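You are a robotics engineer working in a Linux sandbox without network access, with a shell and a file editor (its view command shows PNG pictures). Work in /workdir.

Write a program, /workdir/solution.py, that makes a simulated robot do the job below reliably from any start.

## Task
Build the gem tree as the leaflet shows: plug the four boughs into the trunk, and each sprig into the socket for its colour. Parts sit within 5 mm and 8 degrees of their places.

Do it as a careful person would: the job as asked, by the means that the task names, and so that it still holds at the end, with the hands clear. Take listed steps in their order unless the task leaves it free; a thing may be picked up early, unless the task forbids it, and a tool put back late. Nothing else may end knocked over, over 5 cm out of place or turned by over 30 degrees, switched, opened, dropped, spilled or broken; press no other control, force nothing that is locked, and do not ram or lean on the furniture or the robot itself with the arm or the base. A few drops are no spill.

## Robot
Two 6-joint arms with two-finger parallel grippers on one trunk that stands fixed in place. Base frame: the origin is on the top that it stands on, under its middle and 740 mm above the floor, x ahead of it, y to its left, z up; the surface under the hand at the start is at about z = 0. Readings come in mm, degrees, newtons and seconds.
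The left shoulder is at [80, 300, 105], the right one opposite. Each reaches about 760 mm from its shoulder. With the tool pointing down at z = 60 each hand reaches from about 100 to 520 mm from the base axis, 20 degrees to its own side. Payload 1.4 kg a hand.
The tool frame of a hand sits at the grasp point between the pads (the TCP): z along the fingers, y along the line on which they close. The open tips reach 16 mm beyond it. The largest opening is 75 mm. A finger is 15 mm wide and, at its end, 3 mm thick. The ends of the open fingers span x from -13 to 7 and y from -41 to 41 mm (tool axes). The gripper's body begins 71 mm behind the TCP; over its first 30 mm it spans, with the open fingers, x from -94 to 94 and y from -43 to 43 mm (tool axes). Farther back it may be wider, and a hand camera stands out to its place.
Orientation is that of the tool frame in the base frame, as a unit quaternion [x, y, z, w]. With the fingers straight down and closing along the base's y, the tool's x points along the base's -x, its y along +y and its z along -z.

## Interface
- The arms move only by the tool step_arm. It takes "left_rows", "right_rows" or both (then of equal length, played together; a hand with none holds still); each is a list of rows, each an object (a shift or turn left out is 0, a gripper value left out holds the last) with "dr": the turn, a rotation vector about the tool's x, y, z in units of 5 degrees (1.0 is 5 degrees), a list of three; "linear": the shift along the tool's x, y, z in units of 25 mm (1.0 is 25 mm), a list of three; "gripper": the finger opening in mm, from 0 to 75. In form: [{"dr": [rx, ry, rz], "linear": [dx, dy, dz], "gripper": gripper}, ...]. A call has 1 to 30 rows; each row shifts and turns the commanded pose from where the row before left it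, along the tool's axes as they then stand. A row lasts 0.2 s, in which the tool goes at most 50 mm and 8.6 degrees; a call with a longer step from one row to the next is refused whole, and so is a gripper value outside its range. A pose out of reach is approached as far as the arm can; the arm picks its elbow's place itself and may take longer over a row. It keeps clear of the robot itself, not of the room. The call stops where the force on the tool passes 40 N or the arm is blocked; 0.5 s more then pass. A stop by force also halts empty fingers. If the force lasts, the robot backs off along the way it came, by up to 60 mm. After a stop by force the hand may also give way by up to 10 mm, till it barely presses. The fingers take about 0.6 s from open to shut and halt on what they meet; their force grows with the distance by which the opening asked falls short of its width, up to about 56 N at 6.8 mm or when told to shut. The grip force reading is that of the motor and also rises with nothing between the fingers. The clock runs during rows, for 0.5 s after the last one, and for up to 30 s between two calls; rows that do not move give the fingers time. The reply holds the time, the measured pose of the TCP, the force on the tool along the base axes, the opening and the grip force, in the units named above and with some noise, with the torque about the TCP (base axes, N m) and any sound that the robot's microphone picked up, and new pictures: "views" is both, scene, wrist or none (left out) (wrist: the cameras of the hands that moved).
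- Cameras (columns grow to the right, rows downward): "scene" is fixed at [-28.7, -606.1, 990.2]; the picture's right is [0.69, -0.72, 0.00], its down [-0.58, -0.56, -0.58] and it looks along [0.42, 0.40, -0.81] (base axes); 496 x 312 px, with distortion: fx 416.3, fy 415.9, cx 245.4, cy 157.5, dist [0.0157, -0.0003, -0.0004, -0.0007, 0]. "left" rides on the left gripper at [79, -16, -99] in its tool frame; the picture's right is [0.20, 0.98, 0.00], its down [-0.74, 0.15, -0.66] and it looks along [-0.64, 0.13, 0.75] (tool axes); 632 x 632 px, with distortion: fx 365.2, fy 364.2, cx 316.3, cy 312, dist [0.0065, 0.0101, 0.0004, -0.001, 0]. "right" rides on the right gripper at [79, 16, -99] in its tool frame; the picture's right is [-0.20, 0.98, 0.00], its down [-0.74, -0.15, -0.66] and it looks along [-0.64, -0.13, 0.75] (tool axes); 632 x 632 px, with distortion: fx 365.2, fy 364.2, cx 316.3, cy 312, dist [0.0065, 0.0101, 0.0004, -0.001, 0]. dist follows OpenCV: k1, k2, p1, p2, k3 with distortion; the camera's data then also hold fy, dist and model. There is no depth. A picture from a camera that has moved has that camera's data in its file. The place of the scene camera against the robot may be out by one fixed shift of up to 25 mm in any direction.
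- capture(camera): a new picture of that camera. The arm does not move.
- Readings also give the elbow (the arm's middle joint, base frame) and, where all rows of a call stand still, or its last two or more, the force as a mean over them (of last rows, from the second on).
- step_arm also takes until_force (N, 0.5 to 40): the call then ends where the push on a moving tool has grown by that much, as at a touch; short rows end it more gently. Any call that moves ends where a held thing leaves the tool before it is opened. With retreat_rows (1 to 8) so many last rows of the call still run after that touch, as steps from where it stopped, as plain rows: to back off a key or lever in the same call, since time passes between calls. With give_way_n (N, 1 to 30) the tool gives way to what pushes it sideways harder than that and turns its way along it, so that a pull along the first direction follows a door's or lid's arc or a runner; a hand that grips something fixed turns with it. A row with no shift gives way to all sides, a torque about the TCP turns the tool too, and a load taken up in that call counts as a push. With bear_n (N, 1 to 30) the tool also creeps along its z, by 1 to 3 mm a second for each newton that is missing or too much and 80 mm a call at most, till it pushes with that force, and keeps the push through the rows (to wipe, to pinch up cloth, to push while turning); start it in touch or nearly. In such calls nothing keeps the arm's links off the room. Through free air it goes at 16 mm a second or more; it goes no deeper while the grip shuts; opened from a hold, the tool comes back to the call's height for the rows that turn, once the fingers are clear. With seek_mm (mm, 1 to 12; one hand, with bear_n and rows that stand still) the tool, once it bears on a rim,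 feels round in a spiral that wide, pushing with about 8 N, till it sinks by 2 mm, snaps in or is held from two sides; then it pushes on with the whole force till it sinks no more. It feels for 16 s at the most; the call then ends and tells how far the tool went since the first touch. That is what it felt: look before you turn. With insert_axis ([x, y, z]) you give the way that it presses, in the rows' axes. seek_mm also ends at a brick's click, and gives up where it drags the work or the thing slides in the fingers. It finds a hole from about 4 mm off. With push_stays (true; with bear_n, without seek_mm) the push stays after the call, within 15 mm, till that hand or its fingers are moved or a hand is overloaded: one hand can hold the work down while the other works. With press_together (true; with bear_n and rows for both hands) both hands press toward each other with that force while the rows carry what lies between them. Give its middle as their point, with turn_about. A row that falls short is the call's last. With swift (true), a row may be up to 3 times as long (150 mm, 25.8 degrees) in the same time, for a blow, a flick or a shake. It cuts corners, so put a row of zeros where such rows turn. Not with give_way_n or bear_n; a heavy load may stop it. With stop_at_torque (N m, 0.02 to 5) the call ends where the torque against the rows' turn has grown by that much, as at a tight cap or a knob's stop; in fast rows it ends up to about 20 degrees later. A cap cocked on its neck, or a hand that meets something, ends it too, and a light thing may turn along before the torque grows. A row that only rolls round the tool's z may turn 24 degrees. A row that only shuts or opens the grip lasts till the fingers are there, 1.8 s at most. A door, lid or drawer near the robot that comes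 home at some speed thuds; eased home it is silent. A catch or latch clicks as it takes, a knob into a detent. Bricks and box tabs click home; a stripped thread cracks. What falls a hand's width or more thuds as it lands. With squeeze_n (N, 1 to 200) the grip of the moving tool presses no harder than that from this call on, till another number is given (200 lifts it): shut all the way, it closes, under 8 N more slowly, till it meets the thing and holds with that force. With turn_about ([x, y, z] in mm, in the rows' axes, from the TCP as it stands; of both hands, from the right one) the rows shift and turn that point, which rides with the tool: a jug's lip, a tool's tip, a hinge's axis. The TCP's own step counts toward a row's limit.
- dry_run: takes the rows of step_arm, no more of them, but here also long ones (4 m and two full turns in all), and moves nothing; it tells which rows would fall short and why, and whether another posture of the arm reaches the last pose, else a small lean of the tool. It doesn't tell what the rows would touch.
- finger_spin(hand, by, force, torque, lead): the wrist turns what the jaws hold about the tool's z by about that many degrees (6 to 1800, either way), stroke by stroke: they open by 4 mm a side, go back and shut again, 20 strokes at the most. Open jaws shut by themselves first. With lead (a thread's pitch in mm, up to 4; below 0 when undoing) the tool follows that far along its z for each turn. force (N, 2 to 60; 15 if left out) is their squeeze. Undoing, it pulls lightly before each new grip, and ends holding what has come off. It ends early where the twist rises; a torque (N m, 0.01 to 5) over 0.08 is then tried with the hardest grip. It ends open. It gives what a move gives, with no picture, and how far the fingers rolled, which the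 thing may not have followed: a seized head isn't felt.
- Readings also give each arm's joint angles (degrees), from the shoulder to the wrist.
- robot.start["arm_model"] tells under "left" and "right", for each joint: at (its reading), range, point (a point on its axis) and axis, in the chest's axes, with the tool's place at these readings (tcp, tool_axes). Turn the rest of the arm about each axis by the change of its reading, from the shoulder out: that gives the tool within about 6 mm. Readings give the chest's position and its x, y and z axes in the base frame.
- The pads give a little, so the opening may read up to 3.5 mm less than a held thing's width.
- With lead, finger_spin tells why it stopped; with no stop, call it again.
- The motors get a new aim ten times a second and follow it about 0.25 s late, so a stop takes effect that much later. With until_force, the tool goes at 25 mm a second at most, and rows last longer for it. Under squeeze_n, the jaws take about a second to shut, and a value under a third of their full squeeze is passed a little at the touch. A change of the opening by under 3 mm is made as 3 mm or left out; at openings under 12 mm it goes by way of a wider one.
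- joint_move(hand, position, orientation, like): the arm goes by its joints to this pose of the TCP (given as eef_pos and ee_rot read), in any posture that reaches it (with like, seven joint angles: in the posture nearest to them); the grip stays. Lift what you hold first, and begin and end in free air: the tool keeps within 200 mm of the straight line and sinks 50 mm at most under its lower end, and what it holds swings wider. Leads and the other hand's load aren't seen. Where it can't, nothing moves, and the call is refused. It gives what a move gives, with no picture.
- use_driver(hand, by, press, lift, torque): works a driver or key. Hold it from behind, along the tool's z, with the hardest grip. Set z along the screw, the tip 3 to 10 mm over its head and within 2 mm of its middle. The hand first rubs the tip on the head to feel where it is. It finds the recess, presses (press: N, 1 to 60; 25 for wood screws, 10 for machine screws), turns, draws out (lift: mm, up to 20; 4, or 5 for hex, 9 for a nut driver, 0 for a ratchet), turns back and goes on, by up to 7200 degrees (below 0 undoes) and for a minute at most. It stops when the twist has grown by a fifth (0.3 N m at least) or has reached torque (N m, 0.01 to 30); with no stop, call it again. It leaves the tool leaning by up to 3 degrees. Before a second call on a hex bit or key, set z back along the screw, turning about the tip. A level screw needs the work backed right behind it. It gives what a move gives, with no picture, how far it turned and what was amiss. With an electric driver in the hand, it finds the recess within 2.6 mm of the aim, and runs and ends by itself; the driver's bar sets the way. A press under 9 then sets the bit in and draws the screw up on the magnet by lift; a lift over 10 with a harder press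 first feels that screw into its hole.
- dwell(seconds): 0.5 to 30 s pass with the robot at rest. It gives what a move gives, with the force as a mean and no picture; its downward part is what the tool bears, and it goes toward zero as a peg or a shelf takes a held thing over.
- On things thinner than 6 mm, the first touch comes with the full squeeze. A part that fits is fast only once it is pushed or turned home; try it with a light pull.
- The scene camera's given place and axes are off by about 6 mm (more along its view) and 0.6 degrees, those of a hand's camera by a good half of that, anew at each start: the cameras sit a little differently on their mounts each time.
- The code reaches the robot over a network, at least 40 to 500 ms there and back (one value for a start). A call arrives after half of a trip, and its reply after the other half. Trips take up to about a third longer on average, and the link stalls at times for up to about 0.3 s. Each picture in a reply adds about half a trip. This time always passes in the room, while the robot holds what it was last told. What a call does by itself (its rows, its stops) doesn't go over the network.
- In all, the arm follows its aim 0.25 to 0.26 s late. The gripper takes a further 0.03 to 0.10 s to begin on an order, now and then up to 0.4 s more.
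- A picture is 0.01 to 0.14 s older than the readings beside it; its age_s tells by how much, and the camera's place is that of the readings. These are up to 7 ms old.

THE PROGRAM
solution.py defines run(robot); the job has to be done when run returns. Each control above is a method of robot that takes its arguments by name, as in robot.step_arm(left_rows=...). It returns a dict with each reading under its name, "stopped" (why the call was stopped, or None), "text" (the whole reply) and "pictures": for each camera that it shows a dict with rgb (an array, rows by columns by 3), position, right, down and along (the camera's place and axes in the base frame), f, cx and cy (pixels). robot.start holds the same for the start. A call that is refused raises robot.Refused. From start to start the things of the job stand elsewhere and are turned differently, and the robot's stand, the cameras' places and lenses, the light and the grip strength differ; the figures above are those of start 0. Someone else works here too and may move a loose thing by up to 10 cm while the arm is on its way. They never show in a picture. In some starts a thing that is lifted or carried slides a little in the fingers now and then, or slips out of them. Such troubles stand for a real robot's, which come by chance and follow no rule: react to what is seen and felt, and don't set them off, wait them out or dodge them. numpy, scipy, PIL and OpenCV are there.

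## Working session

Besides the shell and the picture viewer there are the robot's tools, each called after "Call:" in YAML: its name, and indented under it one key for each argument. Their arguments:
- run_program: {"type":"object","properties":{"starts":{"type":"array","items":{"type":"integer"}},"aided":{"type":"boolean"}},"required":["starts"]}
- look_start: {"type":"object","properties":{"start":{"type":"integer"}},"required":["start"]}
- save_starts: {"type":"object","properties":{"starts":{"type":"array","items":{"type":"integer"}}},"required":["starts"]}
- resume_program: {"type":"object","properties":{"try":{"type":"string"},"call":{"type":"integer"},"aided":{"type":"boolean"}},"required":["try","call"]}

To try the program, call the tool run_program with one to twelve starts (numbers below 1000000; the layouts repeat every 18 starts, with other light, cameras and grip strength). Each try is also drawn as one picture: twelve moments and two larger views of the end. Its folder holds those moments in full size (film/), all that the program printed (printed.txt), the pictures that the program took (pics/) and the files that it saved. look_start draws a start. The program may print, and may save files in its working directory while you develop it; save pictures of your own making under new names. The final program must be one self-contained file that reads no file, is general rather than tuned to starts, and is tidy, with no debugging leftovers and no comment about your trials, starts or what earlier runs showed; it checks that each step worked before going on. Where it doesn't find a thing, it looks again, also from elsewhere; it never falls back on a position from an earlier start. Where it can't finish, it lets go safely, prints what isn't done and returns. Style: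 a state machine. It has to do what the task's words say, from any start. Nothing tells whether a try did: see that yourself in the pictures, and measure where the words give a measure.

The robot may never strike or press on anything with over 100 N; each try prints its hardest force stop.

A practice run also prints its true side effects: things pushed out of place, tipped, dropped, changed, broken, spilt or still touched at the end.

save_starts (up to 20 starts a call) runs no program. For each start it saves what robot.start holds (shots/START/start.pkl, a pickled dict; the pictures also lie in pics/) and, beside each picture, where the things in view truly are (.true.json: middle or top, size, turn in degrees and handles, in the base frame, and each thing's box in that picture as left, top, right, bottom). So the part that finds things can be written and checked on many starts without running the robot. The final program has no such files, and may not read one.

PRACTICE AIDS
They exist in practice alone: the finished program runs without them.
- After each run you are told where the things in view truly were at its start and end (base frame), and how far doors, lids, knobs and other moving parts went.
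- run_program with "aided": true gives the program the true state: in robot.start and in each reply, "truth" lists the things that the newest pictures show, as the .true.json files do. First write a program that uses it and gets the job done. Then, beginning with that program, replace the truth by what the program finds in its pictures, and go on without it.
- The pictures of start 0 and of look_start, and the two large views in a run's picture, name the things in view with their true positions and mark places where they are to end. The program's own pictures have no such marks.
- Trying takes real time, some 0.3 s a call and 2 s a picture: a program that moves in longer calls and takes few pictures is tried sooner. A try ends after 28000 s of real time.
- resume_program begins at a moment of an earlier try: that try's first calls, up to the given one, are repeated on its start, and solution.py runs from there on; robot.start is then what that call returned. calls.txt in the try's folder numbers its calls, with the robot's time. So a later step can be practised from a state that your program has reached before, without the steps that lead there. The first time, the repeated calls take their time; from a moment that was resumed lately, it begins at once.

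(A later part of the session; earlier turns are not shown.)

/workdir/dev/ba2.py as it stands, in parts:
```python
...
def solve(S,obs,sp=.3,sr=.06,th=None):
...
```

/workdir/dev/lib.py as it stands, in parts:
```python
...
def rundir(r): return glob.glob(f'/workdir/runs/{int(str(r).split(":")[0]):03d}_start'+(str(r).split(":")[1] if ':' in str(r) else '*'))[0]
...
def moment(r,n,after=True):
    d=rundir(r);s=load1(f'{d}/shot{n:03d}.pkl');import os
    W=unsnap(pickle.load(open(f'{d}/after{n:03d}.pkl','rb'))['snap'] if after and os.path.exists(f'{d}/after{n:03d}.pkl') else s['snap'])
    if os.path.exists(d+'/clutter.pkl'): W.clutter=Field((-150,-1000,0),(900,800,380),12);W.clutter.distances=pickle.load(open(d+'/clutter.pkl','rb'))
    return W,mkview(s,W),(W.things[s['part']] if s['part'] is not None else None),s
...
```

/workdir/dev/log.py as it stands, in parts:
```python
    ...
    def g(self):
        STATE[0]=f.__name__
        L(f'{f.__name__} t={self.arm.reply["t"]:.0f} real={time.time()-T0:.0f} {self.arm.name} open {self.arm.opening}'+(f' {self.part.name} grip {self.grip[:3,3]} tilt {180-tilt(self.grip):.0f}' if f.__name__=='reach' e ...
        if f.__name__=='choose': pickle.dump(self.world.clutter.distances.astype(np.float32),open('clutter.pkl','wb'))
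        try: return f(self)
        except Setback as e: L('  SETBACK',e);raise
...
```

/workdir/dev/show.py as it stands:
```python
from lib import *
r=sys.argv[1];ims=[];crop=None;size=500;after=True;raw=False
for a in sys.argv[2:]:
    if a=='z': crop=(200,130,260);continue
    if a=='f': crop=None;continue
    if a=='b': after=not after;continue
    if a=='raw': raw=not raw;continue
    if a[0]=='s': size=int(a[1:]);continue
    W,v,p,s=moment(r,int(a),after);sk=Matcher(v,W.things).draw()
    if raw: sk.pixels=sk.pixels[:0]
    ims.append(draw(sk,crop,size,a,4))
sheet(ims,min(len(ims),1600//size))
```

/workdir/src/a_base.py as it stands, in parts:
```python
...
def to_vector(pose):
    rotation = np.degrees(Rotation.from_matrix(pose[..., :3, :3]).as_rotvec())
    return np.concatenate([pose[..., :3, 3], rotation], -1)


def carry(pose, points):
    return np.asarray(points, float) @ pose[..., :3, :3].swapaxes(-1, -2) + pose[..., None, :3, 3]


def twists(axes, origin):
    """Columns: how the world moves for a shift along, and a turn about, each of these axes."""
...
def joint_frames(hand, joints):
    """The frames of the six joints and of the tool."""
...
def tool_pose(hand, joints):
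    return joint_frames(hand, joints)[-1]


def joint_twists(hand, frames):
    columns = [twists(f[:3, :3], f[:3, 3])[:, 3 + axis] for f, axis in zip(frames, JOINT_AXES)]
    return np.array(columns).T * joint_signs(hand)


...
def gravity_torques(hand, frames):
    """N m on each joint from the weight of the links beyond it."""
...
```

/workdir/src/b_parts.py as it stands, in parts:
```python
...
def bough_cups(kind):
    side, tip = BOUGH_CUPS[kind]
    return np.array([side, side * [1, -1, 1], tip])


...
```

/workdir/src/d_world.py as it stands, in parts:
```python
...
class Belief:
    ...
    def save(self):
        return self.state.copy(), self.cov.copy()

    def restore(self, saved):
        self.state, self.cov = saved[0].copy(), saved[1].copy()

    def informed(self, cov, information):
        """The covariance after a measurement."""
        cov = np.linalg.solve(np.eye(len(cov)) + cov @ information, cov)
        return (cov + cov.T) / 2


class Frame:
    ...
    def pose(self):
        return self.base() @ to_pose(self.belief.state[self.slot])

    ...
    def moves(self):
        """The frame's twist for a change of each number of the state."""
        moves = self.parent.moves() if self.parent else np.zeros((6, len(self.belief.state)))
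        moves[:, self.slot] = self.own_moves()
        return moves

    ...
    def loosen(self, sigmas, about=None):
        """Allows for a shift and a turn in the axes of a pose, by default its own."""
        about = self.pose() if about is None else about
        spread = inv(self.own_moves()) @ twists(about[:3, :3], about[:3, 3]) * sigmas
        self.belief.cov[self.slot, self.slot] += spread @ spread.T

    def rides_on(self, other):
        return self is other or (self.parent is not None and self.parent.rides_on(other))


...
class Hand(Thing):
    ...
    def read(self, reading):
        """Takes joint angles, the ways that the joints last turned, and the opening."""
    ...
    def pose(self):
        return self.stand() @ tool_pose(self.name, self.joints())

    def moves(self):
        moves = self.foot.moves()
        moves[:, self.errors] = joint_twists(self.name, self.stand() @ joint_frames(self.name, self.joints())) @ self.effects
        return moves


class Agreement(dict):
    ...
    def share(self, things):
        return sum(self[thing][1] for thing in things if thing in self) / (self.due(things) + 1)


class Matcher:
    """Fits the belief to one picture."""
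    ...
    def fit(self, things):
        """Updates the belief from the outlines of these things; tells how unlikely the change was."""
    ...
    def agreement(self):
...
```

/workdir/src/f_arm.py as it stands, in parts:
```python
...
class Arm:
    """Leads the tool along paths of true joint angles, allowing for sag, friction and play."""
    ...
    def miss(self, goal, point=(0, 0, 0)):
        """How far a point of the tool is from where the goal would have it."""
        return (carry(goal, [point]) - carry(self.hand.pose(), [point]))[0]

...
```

```bash
cd /workdir; cut -c1-175 runs/011*/log.txt | sed -n '12,200p'
```

```text
choose t=69 real=51 left open 74.9
reach t=59 real=54 right open 74.9 long bough grip [ 55.4 -33.   38. ] tilt 39
   pic 10 all 0.91/729 part 0.90/254 off [-34.9   3.4 -35.5  -0.4  -0.9   0.4]
grasp t=83 real=58 right open 25.2
     slide miss [-1.2 -0.9 -2.9] F [ 0.2 -0.7  0.4]
     slide miss [ 0.1 -0.3 -1.2] F [-1.2  0.1  0.5]
   pic 11 all 0.91/680 part 0.90/235 off [-3.9  0.5 -3.7  0.1 -0.1 -0.3]
     slide miss [-0.  -0.8  0.1] F [ 0.1 -0.8  0.7]
lift t=92 real=63 right open 9.6
     slide miss [ 1.3 -0.4  4.2] F [ 0.4  0.4 -1.9]
   pic 12 all 0.89/759 part 0.88/262 holder 0.79/85 tip [164.7  18.1 -70.2] rot [-0.9  3.6  9.3] slid [ 1.2  0.5  1.3  0.5 -0.5  0.4]
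bring t=98 real=68 right open 9.6
   pic 13 all 0.90/487 part 0.85/279 holder 0.95/188 tip [  2.2  -3.4 113.3] rot [-0.2 -0.8  0.5] slid [ 1.   0.4  1.4  0.3 -0.5  0.4]
   pic 14 all 0.87/460 part 0.84/270 holder 0.90/144 tip [ 0.5 -3.9 26.2] rot [-0.5 -0.3  0.1] slid [ 1.   0.3  1.4  0.3 -0.5  0.4]
align t=106 real=77 right open 9.6
     slide miss [-0.3  2.3 -2.2] F [0.2 0.4 0.5]
     slide miss [-0.1  0.9 -0.6] F [ 0.7 -0.1  0.5]
   pic 15 all 0.87/455 part 0.82/276 holder 0.94/132 tip [-0.5 -0.6  3.4] rot [-0.2  0.   0.2] slid [ 1.   0.3  1.4  0.3 -0.5  0.4]
plug t=109 real=80 right open 9.6
     slide miss [ 0.1 -0.  -5.1] F [-1.9 -2.4  4.6]
   pic 16 all 0.88/441 part 0.86/266 holder 0.90/132 tip [-0.3  0.6 -1.7] rot [1.  0.6 0.3] slid [ 0.9  0.3  1.4  0.6 -0.   0.7]
  SETBACK the long bough stands on the rim
recover t=112 real=83 right open 9.6
     slide miss [-0.6  0.7  4.5] F [-0.8  1.2 -1.5]
bring t=114 real=85 right open 9.6
   pic 17 all 0.91/479 part 0.88/277 holder 0.95/183 tip [ -0.5  -1.2 116.3] rot [-0.1  0.   0.4] slid [1.  0.3 1.4 0.6 0.1 0.7]
   pic 18 all 0.88/453 part 0.84/268 holder 0.92/140 tip [ 1.   0.6 26.4] rot [-0.3  0.  -0.4] slid [0.9 0.3 1.4 0.6 0.  0.7]
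align t=121 real=92 right open 9.6
     slide miss [-0.6 -1.3 -0.1] F [ 1.1 -0.6  0.5]
     slide miss [0.4 1.3 1.7] F [ 0.4  0.1 -0.5]
     slide miss [1.1 0.5 1.3] F [-1.5  0.8 -1.3]
     slide miss [-0.1 -0.4 -0.3] F [-0.6 -0.3 -1. ]
   pic 19 all 0.89/451 part 0.86/272 holder 0.93/135 tip [-0.8 -0.3  4.2] rot [0.2 0.  0.3] slid [0.9 0.3 1.5 0.6 0.  0.7]
plug t=126 real=97 right open 9.6
     slide miss [-1.1  1.5 -5.2] F [-1.5 -2.2  4.2]
   pic 20 all 0.88/439 part 0.86/266 holder 0.90/131 tip [-0.6  0.9 -1.2] rot [0.4 1.3 0.4] slid [0.9 0.3 1.6 1.  0.8 1. ]
  SETBACK the long bough stands on the rim
recover t=129 real=100 right open 9.6
     slide miss [ 0.2 -0.2  1.8] F [-0.7  0.5 -1.9]
bring t=130 real=102 right open 9.4
   pic 21 all 0.92/476 part 0.87/269 holder 0.97/188 tip [  1.2  -1.8 117. ] rot [-0.1  0.2  0.4] slid [1.  0.3 1.6 1.  1.  1. ]
   pic 22 all 0.87/450 part 0.85/262 holder 0.90/142 tip [-0.4 -0.2 27.5] rot [-0.4 -0.2  0.2] slid [1.  0.3 1.6 1.  1.  1.1]
align t=137 real=109 right open 9.4
     slide miss [-0.1  2.1 -0.9] F [0.  0.3 0. ]
     slide miss [ 0.1  0.2 -0.5] F [1.9 0.  0.5]
   pic 23 all 0.89/445 part 0.86/268 holder 0.93/133 tip [ 0.5 -0.2  3.8] rot [ 0.  -0.2 -0. ] slid [1.  0.3 1.6 1.  0.9 1.1]
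plug t=141 real=113 right open 9.4
     slide miss [0.3 0.8 1.1] F [-0.1  0.1 -0.1]
     slide miss [ 0.3  0.4 -3. ] F [-1.4 -3.3  3.9]
   pic 24 all 0.88/393 part 0.86/232 holder 0.91/129 tip [  0.    0.3 -19.8] rot [0.3 0.4 0. ] slid [1.  0.5 1.3 1.1 1.2 1.3]
release t=145 real=117 right open 9.4
     slide miss [-2.   0.  -0.9] F [-0.6  1.  -1. ]
   pic 25 all 0.90/425 part 0.90/244 holder 0.92/142 tip [ -0.3   0.1 -19.7] rot [-0.   1.8  0.1]
choose t=152 real=122 right open 19.5
reach t=152 real=122 right open 19.5 long bough grip [97.7 -0.8 28.5] tilt 39
   pic 26 all 0.91/544 part 0.98/250 off [-38.1   5.  -50.8  -1.5  -1.1   1. ]
grasp t=159 real=126 right open 25.5
     slide miss [-1.2  0.1 -4.4] F [1.5 0.1 1.9]
     slide miss [-2.   0.7 -0.8] F [ 0.4 -0.6  1.1]
   pic 27 all 0.92/726 part 0.89/394 off [-3.1  2.2 -3.7 -0.5 -0.1  0.3]
     slide miss [-2.1  0.3 -2.7] F [ 0.3 -0.8  0.4]
     slide miss [-0.4 -0.5 -0.5] F [ 1.1 -0.7 -0.2]
lift t=169 real=132 right open 9.6
     slide miss [1.3 0.3 7.7] F [-1.   0.  -1.4]
   pic 28 all 0.88/705 part 0.86/390 holder 0.00/0 tip [-188.1 -181.4  -74.5] rot [   4.6    1.4 -172.7] slid [ 1.6  0.1  1.4 -0.7  0.9 -0.9]
bring t=175 real=137 right open 9.6
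   pic 29 all 0.83/443 part 0.82/388 holder 0.00/0 tip [ -1.   -0.3 117.4] rot [-15.  -11.1   0. ] slid [ 1.6  0.1  1.4 -0.8  1.  -0.9]
   pic 30 all 0.80/478 part 0.80/394 holder 0.00/0 tip [ 14.1 -22.4  29.3] rot [-4.8 -3.7 -0.2] slid [ 1.8  0.1  1.2 -0.7  1.1 -0.8]
align t=190 real=152 right open 9.6
     slide miss [-1.7 -0.6  3.5] F [ 1.4 -0.2 -0.4]
     slide miss [ 0.9 -0.7  1.8] F [ 0.9 -0.5 -0.7]
     slide miss [-1.1 -1.1  2.5] F [1.2 0.4 1.5]
     slide miss [ 0.  -0.6  2.2] F [ 0.9 -0.5 -0.1]
     slide miss [-0.7 -0.7  2.4] F [ 0.2 -0.5 -1.4]
     slide miss [-0.7 -0.7  2.3] F [-0.4 -0.3 -1.6]
   pic 31 all 0.81/475 part 0.79/396 holder 0.00/0 tip [ 0.8 -0.1  1.4] rot [0.2 0.1 0.2] slid [ 1.7  0.1  1.1 -0.6  1.  -0.8]
plug t=198 real=159 right open 9.6
     slide miss [-0.5 -0.9  2.7] F [3.1 0.9 0.3]
     slide miss [-0.4 -0.4 -2.1] F [2.7 1.8 1.5]
   pic 32 all 0.84/477 part 0.80/388 holder 0.00/0 tip [  0.    0.5 -20. ] rot [-0.2  0.8 -0.5] slid [ 1.6  0.2  1.  -0.7  0.1 -1.4]
release t=203 real=164 right open 9.6
     slide miss [ 0.4 -0.7 -3.2] F [-2.4 -1.  -0.5]
   pic 33 all 0.93/319 part 0.95/220 holder 0.00/0 tip [ -0.2   0.1 -19.8] rot [-0.   1.8 -0. ]
choose t=209 real=168 right open 19.5
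reach t=209 real=169 right open 19.5 short bough grip [36.1 31.9 39.2] tilt 46
   pic 34 all 0.93/673 part 0.96/258 off [-37.9  -0.7 -38.3  -0.3  -0.2   0.1]
grasp t=216 real=172 right open 24.4
     slide miss [-1.7  0.7 -1.5] F [-0.5  0.4  1.4]
     slide miss [ 0.5 -0.  -1.4] F [-0.5 -0.4  1.1]
   pic 35 all 0.92/672 part 0.94/222 off [-4.1  1.1 -3.5  0.1 -0.1 -0.2]
     slide miss [ 0.7 -1.3 -2.1] F [-0.4  0.3  0.7]
     slide miss [-0.9 -0.3  0.9] F [-1.2  1.8  0.9]
lift t=226 real=178 right open 9.9
     slide miss [0.3 0.8 3.7] F [-0.2  0.2 -0.4]
   pic 36 all 0.92/672 part 0.92/252 holder 0.86/84 tip [  92.2 -271.4 -111.5] rot [-1.4  2.3 98.8] slid [0.1 0.3 1.4 0.4 0.1 0.1]
bring t=231 real=183 right open 9.6
   pic 37 all 0.93/311 part 0.93/248 holder 0.00/0 tip [54.2 50.8 90.4] rot [ 10.5 -11.7   0.4] slid [0.1 0.3 1.4 0.4 0.1 0.1]
   pic 38 all 0.95/522 part 0.92/251 holder 0.99/166 tip [ 0.3 -1.  25.2] rot [-0.3  0.4  0.1] slid [0.1 0.2 1.4 0.3 0.1 0.1]
align t=242 real=195 right open 9.6
     slide miss [ 0.3 -0.8  2.6] F [0.6 1.3 0.2]
     slide miss [ 0.2 -0.5  0.4] F [-0.5 -0.4 -2.3]
   pic 39 all 0.93/567 part 0.92/238 holder 0.93/211 tip [-0.5  0.4  3.5] rot [-0.1  0.2  0.4] slid [0.1 0.2 1.5 0.3 0.1 0.1]
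plug t=246 real=199 right open 9.6
     slide miss [ 0.3 -0.2 -2.4] F [0.2 0.  0.9]
     slide miss [-0.2  0.1 -2.8] F [1.4 1.9 3.1]
   pic 40 all 0.94/580 part 0.88/179 holder 0.98/199 tip [  0.2  -0.2 -19.9] rot [-0.1  0.1  0.4] slid [-0.   0.3  1.5  0.2  0.   0.3]
release t=250 real=205 right open 9.6
     slide miss [-1.3 -0.1 -0.6] F [-0.8 -0.4 -0.5]
   pic 41 all 0.97/438 part 0.96/240 holder 0.97/119 tip [ -0.2   0.1 -19.7] rot [ 0.1  1.3 -0.1]
choose t=256 real=210 right open 19.5
reach t=256 real=210 right open 19.5 short bough grip [39.  32.7 39.7] tilt 32
   pic 42 all 0.93/242 part 0.92/228 off [-31.1  -1.5 -46.5  -0.2  -0.3  -0. ]
grasp t=262 real=213 right open 24.4
     slide miss [-0.6  2.1  1.7] F [ 2.  -1.   0.2]
     slide miss [-1.5  0.4 -1.2] F [ 1.5 -0.8  0.8]
   pic 43 all 0.97/240 part 0.97/232 off [-4.8 -0.2 -4.4  0.1 -0.2 -0. ]
     slide miss [-0.7  0.8  1. ] F [1.9 0.2 0.5]
     slide miss [0.1 0.8 1.9] F [ 1.6 -0.7  0.7]
     slide miss [1.3 0.7 2.3] F [ 2.9 -0.6  0.9]
     slide miss [1.1 0.8 2.5] F [ 1.3 -0.5  0.9]
     slide miss [1.  0.7 2.5] F [-0.1  0.   0.1]
     slide miss [0.8 0.2 2.6] F [ 0.1 -0.7 -0.7]
lift t=276 real=221 right open 9.6
     slide miss [2.  0.1 5.6] F [-2.2  0.5 -1.7]
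   pic 44 all 0.94/294 part 0.93/258 holder 0.00/0 tip [-297.5  247.1 -113.9] rot [  2.3   1.6 -80.7] slid [1.5 0.4 1.8 0.8 0.  0.4]
bring t=281 real=226 right open 9.4
   pic 45 all 0.91/835 part 0.87/259 holder 0.93/163 tip [ 4.9  2.  73.6] rot [ 1.7 -0.6  2.2] slid [ 1.5  0.4  1.9  1.6 -1.5  2.6]
   pic 46 all 0.92/889 part 0.85/258 holder 0.94/174 tip [ 0.3  2.7 26.8] rot [ 0.4 -0.2 -0.2] slid [ 1.6  0.3  1.8  1.6 -1.6  2.5]
align t=291 real=236 right open 9.4
     slide miss [ 1.3 -0.1  1. ] F [ 1.   0.  -0.3]
     slide miss [-0.2 -0.2  1.5] F [-0.6  0.3 -0.9]
     slide miss [-0.3 -0.1  1.3] F [ 0.   0.3 -1. ]
   pic 47 all 0.89/832 part 0.84/252 holder 0.92/162 tip [-0.2 -0.5  2.1] rot [ 0.1 -0.   0.3] slid [ 1.6  0.3  1.8  1.6 -1.7  2.5]
plug t=295 real=241 right open 9.4
     slide miss [0.9 0.3 0.9] F [0.1 0.2 0. ]
     slide miss [ 1.1  0.5 -2.8] F [-0.3  0.5  2.1]
   pic 48 all 0.89/753 part 0.82/218 holder 0.96/139 tip [  0.5   0.8 -19.5] rot [-0.3  0.5  0.2] slid [ 1.4  0.4  2.1  1.6 -1.5  2.7]
release t=299 real=247 right open 9.4
     slide miss [-1.2  1.6  3.3] F [-0.3 -1.  -0.6]
   pic 49 all 0.92/781 part 0.86/194 holder 0.93/140 tip [ -0.1  -0.  -19.7] rot [-0.   1.2  0. ]
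choose t=306 real=252 right open 19.2
reach t=306 real=256 right open 19.2 green sprig grip [-0.  0. 32.] tilt 30
   pic 50 all 0.83/143 part 0.80/26 off [-27.3   0.6 -50.1   0.1   0.    0.2]
grasp t=317 real=262 right open 53.3
     slide miss [-1.5 -1.5 -1.3] F [-0.5 -0.6  1.1]
     slide miss [-0.1 -1.9 -1.6] F [ 0.2  0.2 -0.2]
   pic 51 all 0.94/146 part 0.92/31 off [-3.3 -2.1 -4.7  0.5 -0.4 -0.1]
     slide miss [ 0.8 -0.6  0.4] F [-0.7 -1.4  0.2]
lift t=326 real=268 right open 40.3
     slide miss [1.4 1.8 2.9] F [ 0.8 -0.5 -1.3]
   pic 52 all 0.92/173 MOVED green sprig 10 part 0.94/48 holder 0.00/0 tip [  68.4  242.3 -119.1] rot [7.7 1.  0. ] slid [-6.3  0.  -0.1 -5.1  5.5 -1.7]
bring t=332 real=277 right open 40.3
   pic 53 all 0.78/60 part 0.97/48 holder 0.00/0 tip [ 42.8 -49.1  92.1] rot [9.6 7.7 0. ] slid [-5.8 -0.3 -0.3 -4.   4.5  0.6]
   pic 54 all 0.90/681 part 0.95/49 holder 0.95/224 tip [-1.4 -0.5 27.3] rot [0.6 0.1 0. ] slid [-6.  -0.3 -0.  -4.6  4.8 -0.3]
align t=342 real=289 right open 40.3
     slide miss [-0.8 -1.1 -0.1] F [1.  0.6 0.1]
     slide miss [-0.3 -0.9 -0.1] F [0.9 0.  0.1]
     slide miss [ 0.1 -0.5  0.6] F [ 1.4  0.3 -0.3]
   pic 55 all 0.87/711 part 0.92/43 holder 0.90/218 tip [0.2 0.1 3.2] rot [ 0.2 -0.  -0. ] slid [-6.1 -0.4  0.2 -4.4  4.9  0.2]
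plug t=346 real=293 right open 40.3
     slide miss [ 0.3 -0.5 -9.8] F [1.  0.2 4.5]
   pic 56 all 0.90/710 part 0.96/40 holder 0.93/216 tip [ 1.1 -0.2  2. ] rot [ 0.7  1.4 -0. ] slid [-6.1 -0.3  0.2 -4.4  4.8 -0.2]
  SETBACK the green sprig stands on the rim
recover t=349 real=297 right open 40.3
     slide miss [0.9 0.1 1.7] F [-1.2  0.3 -1.3]
bring t=351 real=299 right open 40.3
   pic 57 all 0.94/113 part 0.97/48 holder 0.94/15 tip [ 35.7 -40.5  90.1] rot [8.2 7.6 0. ] slid [-6.  -0.2  0.2 -4.5  4.6 -0.5]
   pic 58 all 0.90/686 part 0.97/48 holder 0.93/222 tip [-2.9 -0.9 27.5] rot [ 0.5  0.  -0. ] slid [-6.  -0.3  0.3 -4.7  4.7 -0.8]
align t=358 real=306 right open 40.3
     slide miss [ 0.4 -0.8 -0.8] F [ 0.1 -0.1  0.8]
   pic 59 all 0.89/703 part 0.94/42 holder 0.92/222 tip [0.1 0.6 4.6] rot [-0.3 -0.3 -0. ] slid [-6.  -0.3  0.4 -4.6  4.4 -0.7]
plug t=361 real=310 right open 40.3
     slide miss [ 0.7 -0.3 -9.5] F [0.8 1.2 4.7]
   pic 60 all 0.88/717 part 0.92/43 holder 0.88/217 tip [1.2 0.3 2. ] rot [0.9 1.5 0. ] slid [-6.  -0.3  0.4 -4.4  4.4 -0.6]
  SETBACK the green sprig stands on the rim
recover t=364 real=314 right open 40.3
     slide miss [1.4 0.7 4.7] F [-0.9  0.  -1.3]
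bring t=366 real=315 right open 40.3
   pic 61 all 0.97/150 part 0.97/49 holder 0.97/29 tip [ 30.8 -37.4  87.3] rot [7.7 7.1 0. ] slid [-6.  -0.2  0.3 -4.4  4.5 -0.5]
   pic 62 all 0.89/676 part 0.95/48 holder 0.91/224 tip [-1.2  1.7 27.9] rot [ 0.6 -0.  -0. ] slid [-6.  -0.3  0.4 -4.6  4.6 -0.4]
align t=372 real=323 right open 40.3
     slide miss [ 0.  -1.7 -0.4] F [0.5 0.5 0.3]
     slide miss [-0.  -0.1  0.2] F [-0.1 -0.1 -0.2]
   pic 63 all 0.88/707 part 0.96/43 holder 0.91/222 tip [0.1 0.2 3.9] rot [-0.2 -0.  -0. ] slid [-6.  -0.3  0.3 -4.5  4.3 -0.5]
plug t=376 real=327 right open 40.3
     slide miss [-0.4 -1.3 -9.9] F [ 1.3 -0.3  4.2]
   pic 64 all 0.87/717 part 0.96/43 holder 0.82/220 tip [ 2.  -1.2  1.9] rot [0.8 1.3 0. ] slid [-5.9 -0.3  0.3 -4.5  4.2 -0.4]
  SETBACK the green sprig stands on the rim
```

```bash
cd /workdir/dev; python3 show.py 11 z s520 52 55 56 raw 52 55 56
```

```text
(no output)
```

View /workdir/v/a.png

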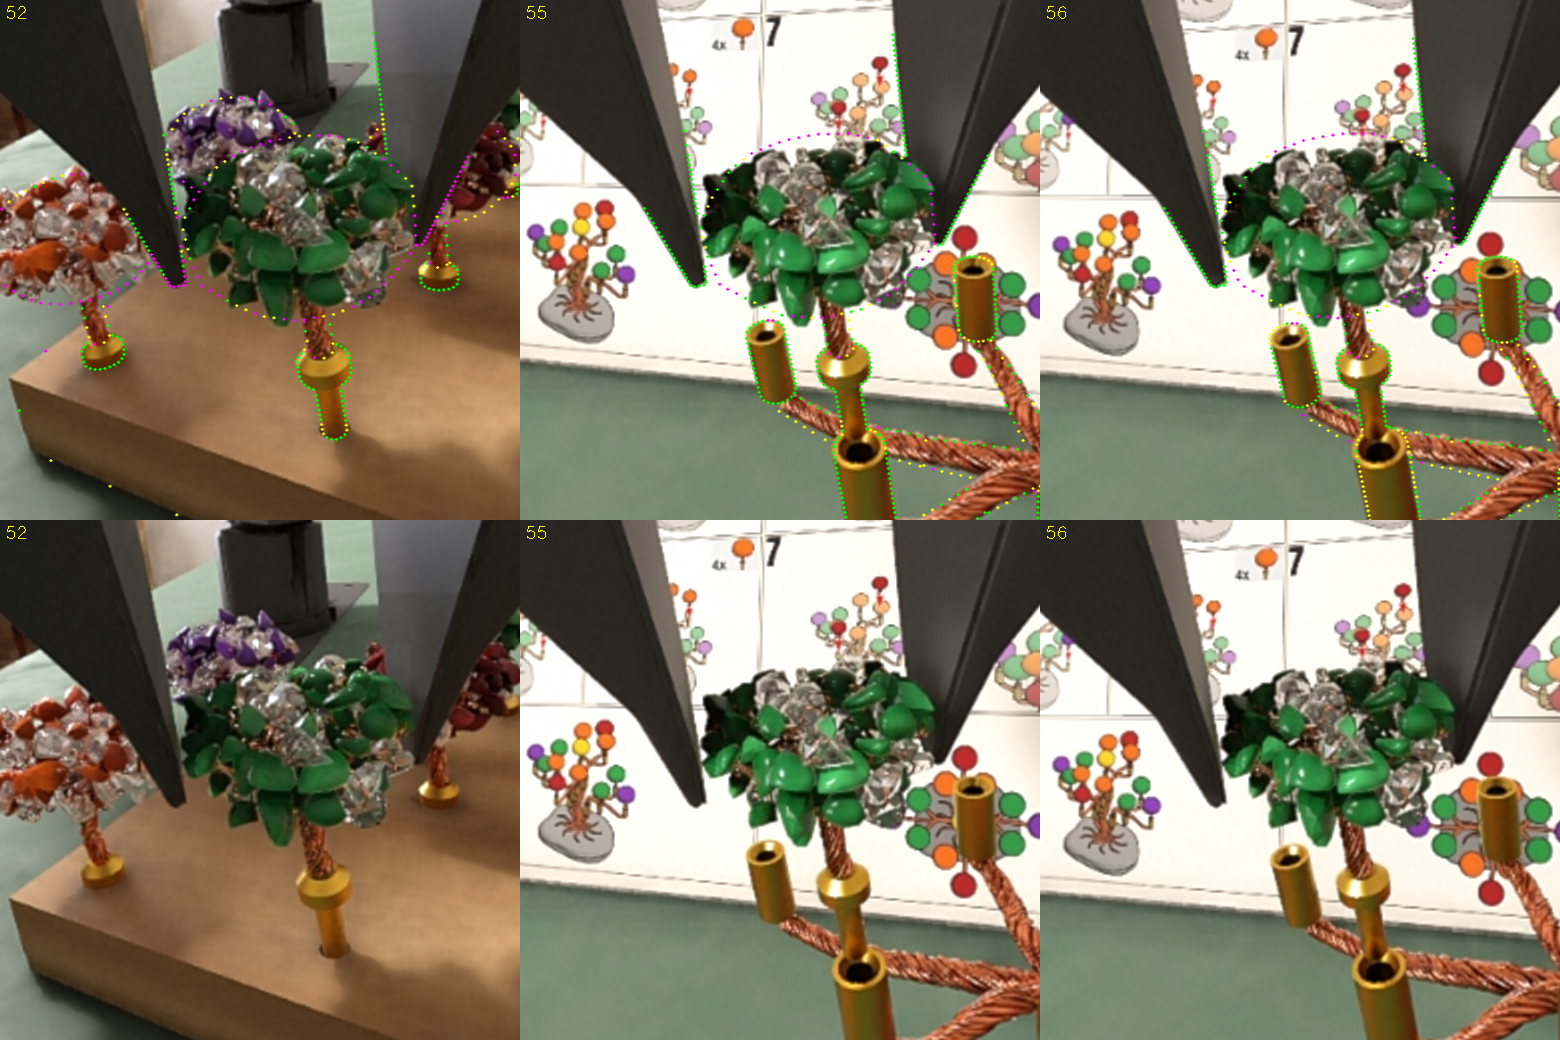

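```bash
cd /workdir; python3 - <<'E'
p='src/d_world.py';s=open(p).read()
s=s.replace('''    def informed(self''','''    def measure(self, slopes, miss, sigma):
        """Takes in that a quantity, with these slopes over the state, is truly larger by a miss."""
        spread = self.cov @ slopes
        gain = spread / (slopes @ spread + sigma ** 2)
        self.state, self.cov = self.state + gain * miss, self.cov - np.outer(gain, spread)

    def informed(self''')
s=s.replace('''    def rides_on(self''','''    def point_moves(self, point, other):
        """How a point of this frame moves against another frame for a change of each number of the state."""
        return (inv(twists(np.eye(3), carry(self.pose(), [point])[0])) @ (self.moves() - other.moves()))[:3]

    def rides_on(self''')
open(p,'w').write(s)
E
cd dev; cat > t.py <<'E'
from lib import *
W,v,p,s=moment(11,51);h=v.hand;grip0=inv(p.pose())@h.pose();print('pre',to_vector(inv(h.pose())@p.pose()))
W,v,p,s=moment(11,52,False);h=v.hand;P0=inv(h.pose())@p.pose();ball=(0,0,32)
print('attached ball',carry(P0,[ball]),'axis',P0[:3,2])
m=Matcher(v,W.things);print(m.fit(m.things),m.agreement().share([p]));P=inv(h.pose())@p.pose();print('plain fit',carry(P,[ball]),P[:3,2])
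for n in (56,60,64):
    W,v,p,s=moment(11,n,False);h=v.hand
    cups=[(b,c) for b in W.boughs for c in bough_cups(b.kind)];tip=carry(p.pose(),[(0,0,-15.2)])[0]
    b,c=min(cups,key=lambda x:norm(carry(x[0].pose(),[x[1]])[0]-tip))
    p.loosen([4,2,4,4,6,4],h.pose());b.loosen([0,0,0,1,1,1])
    for it in range(2):
        if it: W.belief.measure(p.point_moves((0,0,-15.2),b)[Z],-0.3-(carry(inv(b.pose())@p.pose(),[(0,0,-15.2)])[0]-c)[Z],0.3)
        else: sv=W.belief.save()
        m=Matcher(v,W.things);su=m.fit(m.things);P=inv(h.pose())@p.pose()
        print(n,it,round(su,1),round(m.agreement().share([p]),2),'ball',carry(P,[ball]),'axis',P[:3,2],'tip',carry(inv(b.pose())@p.pose(),[(0,0,-15.2)])[0]-c)
        W.belief.restore(sv)
E
python3 t.py; python3 show.py 11 z s520 50 51 b 52 raw 50 51 52
```

```text
pre [ 19.5    2.39  32.21 146.86 -68.51 -39.63]
attached ball [[-0.49 -1.06 -1.75]] axis [-0.5   0.   -0.87]
4.490264318104538 0.6
plain fit [[ 1.41 -0.51 -0.5 ]] [-0.56  0.03 -0.83]
56 0 2.1 0.96 ball [[ 5.76  0.29 -0.21]] axis [-0.45  0.06 -0.89] tip [-0.34  1.    4.07]
56 1 2.5 0.94 ball [[ 4.79 -0.14  5.02]] axis [-0.39  0.07 -0.92] tip [ 3.25 -3.96 -0.15]
60 0 2.5 0.91 ball [[6.07 0.15 0.2 ]] axis [-0.43  0.06 -0.9 ] tip [0.6 0.  3.6]
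60 1 2.7 0.91 ball [[ 5.16 -0.26  4.95]] axis [-0.38  0.07 -0.92] tip [ 3.87 -4.29 -0.13]
64 0 1.8 0.96 ball [[6.15 0.5  0.6 ]] axis [-0.42  0.07 -0.91] tip [ 1.94 -2.38  3.27]
64 1 2.3 0.96 ball [[ 2.75 -0.42  6.05]] axis [-0.46  0.06 -0.88] tip [ 3.89 -4.82 -0.15]
```

View /workdir/v/a.png

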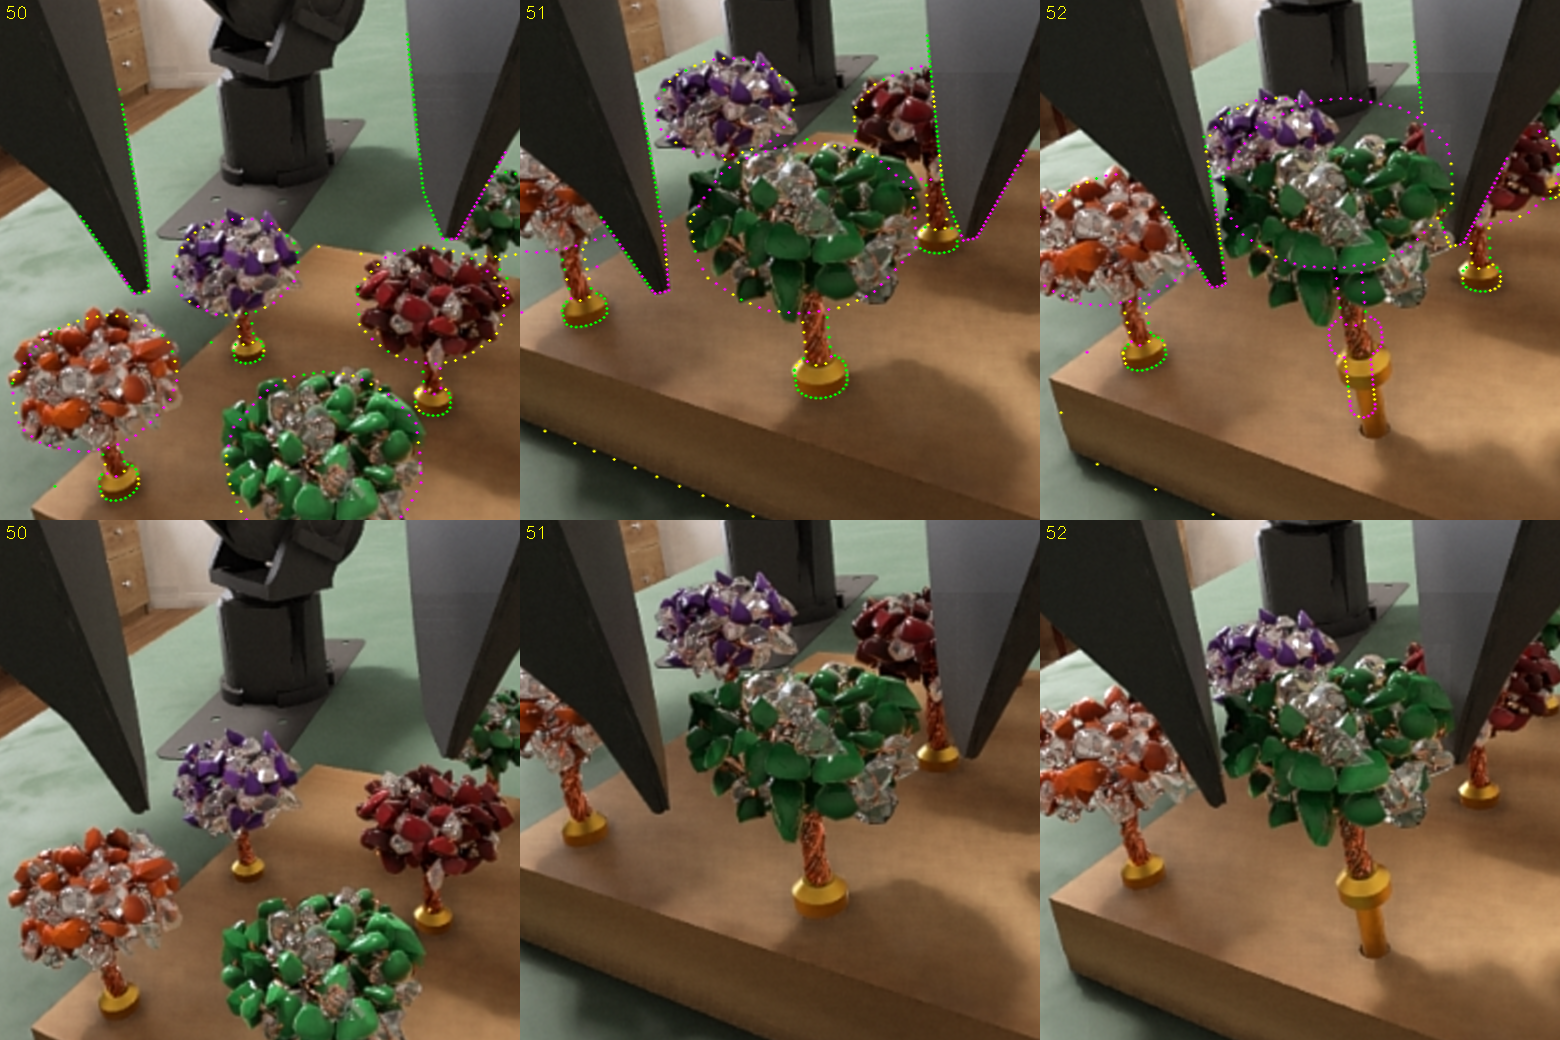

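```bash
cd /workdir/dev; python3 show.py 11 s520 30 31 z 31; cat > t.py <<'E'
from lib import *
M=pickle.load(open(rundir(11)+'/moves.pkl','rb'))
rows={k:[] for k in range(6)};n=0;last=None
for m in M:
    if m['state']=='lift' and last!='lift': n+=1
    last=m['state']
    if m['state'] in('plug','lift','release','recover') or len(m['aims'])==30: continue
    load=m['state'] in('bring','align');w=0 if not load else 1 if n<=2 else 2 if n<=4 else 3
    fr=joint_frames(m['hand'],m['after']);g=gravity_torques(m['hand'],fr);J=inv(twists(np.eye(3),fr[-1][:3,3]))@joint_twists(m['hand'],fr)
    lt=-np.degrees(J[Z])*1e-3
    d=m['aims'][-1]-m['aims'][max(len(m['aims'])-3,0)]
    for k in range(6):
        if abs(m['after'][k]-m['before'][k])>1 and abs(d[k])>.1: rows[k].append([1,g[k],np.sign(d[k]),lt[k]*(w==1),lt[k]*(w==2),lt[k]*(w==3),m['aims'][-1][k]-m['after'][k]])
for k in range(6):
    R=np.array(rows[k]);A=R[:,:-1];c=np.linalg.solve(A.T@A+1e-3*np.eye(6),A.T@R[:,-1]);print(k+1,len(R),c,'rms',(A@c-R[:,-1]).std().round(2),'g',R[:,1].mean().round(2),R[:,1].std().round(2),'lever',abs(R[:,3:6]).max().round(2))
E
python3 t.py
```

```text
1 19 [0.07 0.   0.31 0.   0.   0.  ] rms 0.22 g 0.0 0.0 lever 0.0
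2 35 [ 0.03 -0.02  0.46  0.01 -0.21 -0.91] rms 0.24 g 6.59 2.89 lever 0.42
3 47 [-0.52  0.17  0.17 -1.58 -0.19  1.5 ] rms 0.5 g 5.07 0.4 lever 0.32
4 40 [ 0.2  -0.37  0.46 -5.09 -2.03 -4.38] rms 0.32 g 0.66 0.29 lever 0.09
5 10 [-0.01 -0.92  0.35 -0.03 -1.73 -0.74] rms 0.13 g 0.04 0.19 lever 0.07
6 13 [0.05 0.   0.43 0.7  0.44 0.35] rms 0.16 g 0.0 0.0 lever 0.01
```

View /workdir/v/a.png

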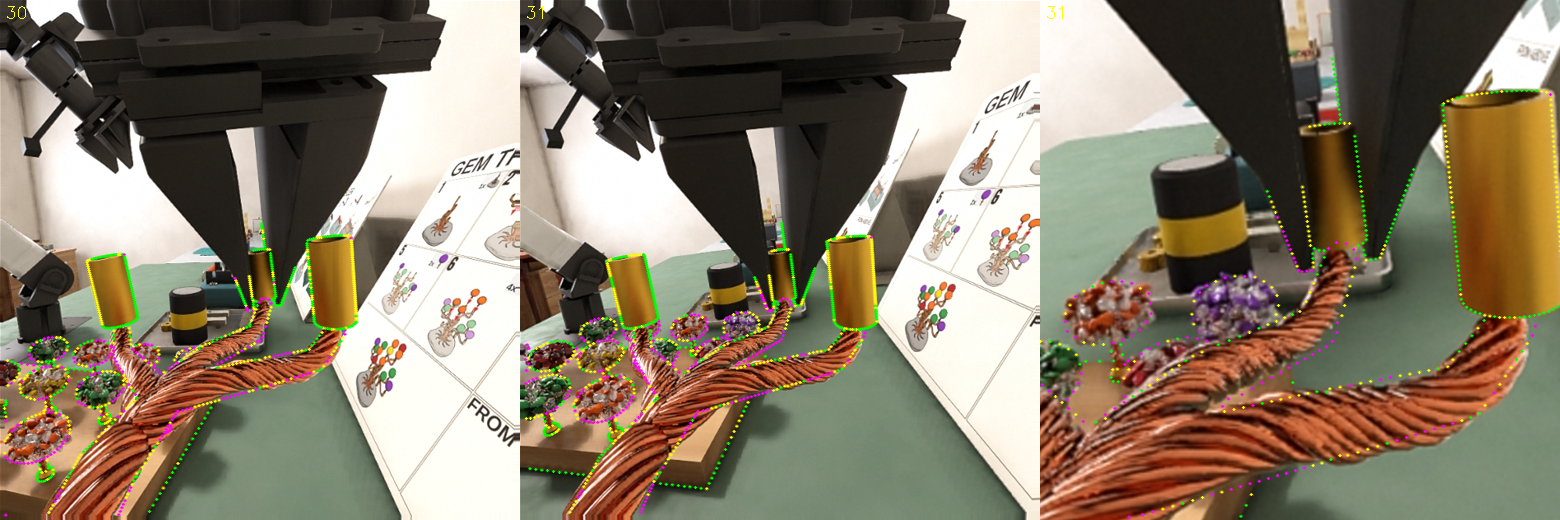

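```bash
cd /workdir/dev; cat > t.py <<'E'
from lib import *
M=pickle.load(open(rundir(sys.argv[1])+'/moves.pkl','rb'))
np.set_printoptions(formatter={'float':lambda x:f'{x:5.1f}'})
for i,m in enumerate(M):
    if m['state'] in('plug','recover') or len(m['aims'])==30 or m['hand']!='right' or abs(m['after']-m['before']).max()<2.5: continue
    d=m['aims'][-1]-m['aims'][max(len(m['aims'])-3,0)];w=np.sign(d)*(abs(d)>.05)
    lag=m['aims'][-1]-m['after']-w*Arm.FRICTION
    P=tool_pose('right',np.array([m['aims'][-1],m['after']+w*Arm.FRICTION]))
    print(i,m['state'][:4],m['after'].round().astype(int),''.join('-0+'[int(x)+1] for x in w),lag,P[0,:3,3]-P[1,:3,3])
E
python3 t.py 11 | head -48
```

```text
0 surv [  0 -27  99  80  90   0] 0-+000 [ -0.0   0.3  -0.1   0.5   0.1  -0.1] [ -1.2  -0.3  -0.9]
2 surv [-35 -27  99  80  90   0] -00000 [ -0.3   0.1  -0.3  -0.2  -0.3  -0.5] [  1.2  -1.2   1.5]
4 surv [  0 -27  99  80  90   0] +00000 [  0.5  -0.3   0.4  -0.3   0.3   0.4] [ -0.1   1.1  -0.5]
6 surv [ 35 -27  99  80  89   0] +00000 [  0.5   0.2  -0.4  -0.3   0.4   0.4] [  1.3   1.9   1.7]
8 surv [ 70 -27  99  80  90   0] +00000 [  0.2   0.0  -0.6  -0.1   0.3   0.2] [  0.4   1.4   3.0]
10 surv [ -1 -28  99  79  90   0] -00000 [  0.5   0.1  -0.2   0.1  -0.1   0.1] [  0.2   2.0   0.5]
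18 stud [-45 -38  92  82  91   5] ---+0+ [ -0.4   0.2   0.1  -0.3  -0.3  -0.7] [  0.6  -1.6  -0.2]
24 reac [-40  12  98  80  50 -91] +++0-- [ -0.2  -0.2  -0.6   0.3  -0.3  -0.5] [  1.6  -1.3   3.7]
26 gras [-40  12 102  75  50 -92] 0++-+0 [  0.1  -0.1   0.0  -0.0   0.3   0.1] [ -0.5   0.1   0.0]
27 gras [-40  14 106  70  51 -92] 0++-++ [  0.1  -0.0  -0.1  -0.0  -0.0  -0.3] [  1.0  -0.0   0.5]
31 lift [-40  13 102  75  50 -92] 0--+00 [  0.1  -0.5  -0.3   0.0  -0.1  -0.3] [  1.9  -0.4   3.6]
34 brin [ -2  -5  79  82  63 -37] +--+++ [ -0.2  -0.1  -0.7  -0.3  -0.4   0.2] [  2.1   0.3   4.3]
36 brin [ -3 -11 106  61  63 -37] +++--+ [ -0.2   0.1  -0.6  -0.3  -0.4  -0.2] [  3.3   0.0   3.3]
38 alig [ -3 -11 111  56  63 -37] -0+--0 [  0.3  -0.7   0.3  -0.8  -0.3  -0.0] [  1.4   2.0   2.8]
44 brin [ -2  -4  78  82  63 -37] 0+-+00 [  0.2  -0.4  -0.4  -0.2   0.4   0.4] [  0.2   0.1   3.8]
46 brin [ -3 -11 105  61  64 -36] +-+-+- [  0.2  -0.2  -0.3  -0.2  -0.1  -0.2] [  1.3   1.0   2.9]
48 alig [ -2 -11 111  56  63 -36] 0-+-00 [  0.1  -0.3  -0.1  -0.3  -0.2  -0.2] [  1.0   0.8   2.3]
56 brin [ -2  -4  78  82  64 -36] 0+-++0 [  0.5  -0.4  -0.5  -0.3   0.2   0.7] [  0.6   2.5   4.4]
58 brin [ -2 -10 104  62  65 -35] +++--- [ -0.0  -0.8   0.4  -0.8  -0.2   0.0] [  0.6   0.4   2.7]
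60 alig [ -2 -11 110  56  65 -35] 0-+-00 [ -0.0  -0.4   0.4  -0.9  -0.2  -0.1] [  1.8   0.5   1.0]
67 rele [ -2 -11 110  56  64 -35] 0+-+00 [  0.1  -0.2  -0.4   0.3  -0.1  -0.1] [  0.0   0.5   2.8]
68 rele [ -2 -11 104  61  64 -35] 0+-+00 [  0.0  -0.4  -0.0  -0.2  -0.1   0.0] [  0.2   0.6   2.3]
70 reac [-18  40  58  60 119  55] -+-0++ [  0.0  -0.4   0.5  -0.1   0.2   0.1] [ -1.6   0.2   0.5]
72 gras [-18  40  64  55 119  55] -++-00 [ -0.1   0.3  -0.1   0.0   0.0   0.0] [  0.0  -0.7  -1.5]
73 gras [-18  41  68  50 119  55] 0++-+0 [  0.0  -0.1   0.1   0.2   0.2   0.1] [ -0.9   0.1   0.5]
78 lift [-18  41  64  55 119  55] 0--+00 [ -0.1  -0.7  -0.4   0.1  -0.2   0.0] [  1.7  -0.4   7.8]
81 brin [ 21  21  50  85  54 -71] +-++-+ [  0.2  -0.0  -0.7  -0.2  -0.1   0.2] [  0.7   1.6   4.1]
83 brin [ 21  36  47  86  54 -71] -+-+-- [  0.3   0.3  -0.1  -0.0  -0.0   0.2] [ -0.7   2.7  -1.5]
85 alig [ 21  35  57  83  54 -71] 0-+-00 [  0.4  -0.2  -0.4   0.5   0.3   0.1] [ -2.0   1.3   2.6]
96 rele [ 21  34  55  84  54 -71] 0+-+00 [  0.3   0.2   0.1  -0.3   0.0   0.1] [ -0.4   2.3  -1.6]
97 rele [ 21  37  45  86  54 -71] 0+-+00 [  0.2  -0.1   0.4  -0.7   0.1   0.1] [  0.9   1.6  -0.5]
99 reac [-33  26  77  81  49 -89] --++0- [ -0.0  -0.3   0.3  -0.3  -0.4   0.1] [  0.6   0.8   1.2]
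101 gras [-34  26  83  75  49 -89] 0++-00 [ -0.2  -0.0   0.2   0.3   0.6   0.1] [ -3.0  -1.7  -1.1]
102 gras [-34  27  88  70  49 -89] -++-00 [  0.1   0.2  -0.2   0.2   0.0   0.1] [  0.3   0.5  -0.4]
107 lift [-34  27  83  76  49 -89] 0--+00 [  0.1  -0.7   0.2  -0.3  -0.1   0.0] [  0.5   0.5   3.3]
110 brin [ 27  39  20  86 132  63] ++-+++ [ -0.0  -0.8   1.3  -1.1   0.3   0.1] [  1.1  -0.7   2.1]
112 brin [ 26  25  56  79 132  63] 0-+-00 [ -0.1  -0.1  -0.4   0.4   0.1   0.3] [ -0.4  -1.1   2.8]
114 alig [ 27  23  65  73 132  63] 0-+-00 [  0.2  -0.3  -0.1  -0.1   0.1   0.1] [ -0.3   1.4   3.2]
121 rele [ 26  23  64  73 132  62] 0+-+00 [  0.1   0.1  -0.2   0.4   0.1   0.2] [ -0.7  -0.0   0.2]
122 rele [ 26  25  56  79 132  62] 0+-+00 [  0.1   0.3  -0.5   0.4   0.1   0.1] [ -0.2   0.4   0.2]
124 reac [-14  49  38  64 106  23] -+---- [  0.0  -0.2   0.8  -0.3  -0.0   0.2] [ -1.0   0.8  -2.8]
126 gras [-14  48  48  56 106  23] 0-+-00 [ -0.1  -0.4   0.1   0.2  -0.0   0.1] [ -1.3  -0.8   2.9]
127 gras [-14  47  54  51 106  23] 0-+-00 [  0.3  -0.8   1.3  -0.7   0.1   0.1] [ -0.8   2.7   0.6]
136 lift [-14  48  50  56 106  23] 0+-+00 [  0.2  -0.3  -0.6   0.1   0.1   0.1] [  2.2   0.9   5.9]
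139 brin [ 13  -4  75  83  75 -22] 0-+-00 [  0.3   0.2  -0.4  -0.1  -0.2  -0.3] [  0.9   2.3   1.3]
141 brin [ 12  -9  93  70  75 -20] 0-+--+ [ -0.0  -0.1   0.2  -0.5  -0.1   0.2] [  1.2   0.4   0.5]
143 alig [ 12 -11 100  65  75 -20] 0-+-00 [  0.3  -0.2   0.1  -0.6  -0.2   0.2] [  1.1   2.6   1.1]
151 rele [ 12 -11 100  64  75 -20] 0+-+00 [  0.4   0.1  -0.7   0.4   0.1   0.3] [  0.1   1.7   2.7]
```

```bash
cd /workdir/dev; cat > t.py <<'E'
from lib import *
import glob
A=[];B=[];S=[]
for r in sys.argv[1:]:
  M=pickle.load(open(rundir(r)+'/moves.pkl','rb'))
  for i,m in enumerate(M):
    if len(m['aims'])==30: continue
    fr=joint_frames(m['hand'],m['after']);J=inv(twists(np.eye(3),fr[-1][:3,3]))@joint_twists(m['hand'],fr)
    J=np.vstack([np.degrees(J[:3])*1e-3,J[3:]]);K=inv(J.T)[:3]
    d=np.radians(m['aims'][-1]-m['after'])
    if m['after'][2]<35: continue
    A+=list(-K*d);B+=list(m['force']);S+=[m['state']]*3
A,B,S=np.array(A),np.array(B),np.array(S)
for sel in (S=='plug',S!='plug',S!=''):
    c=np.linalg.lstsq(A[sel],B[sel],rcond=None)[0];print(sel.sum(),c,(A[sel]@c-B[sel]).std(),B[sel].std())
E
python3 t.py 11 8
```

```text
66 [ 31.77  -1.1    6.99  27.99  15.79 -16.85] 0.9902178126352601 1.9062027214929156
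597 [ 2.91  6.61 10.09 -5.23 -3.78  1.24] 0.7925104070366731 0.937946245925465
663 [ 2.3   6.29  8.93  5.09  9.36 -2.7 ] 0.9186433350796676 1.1163594009634046
```

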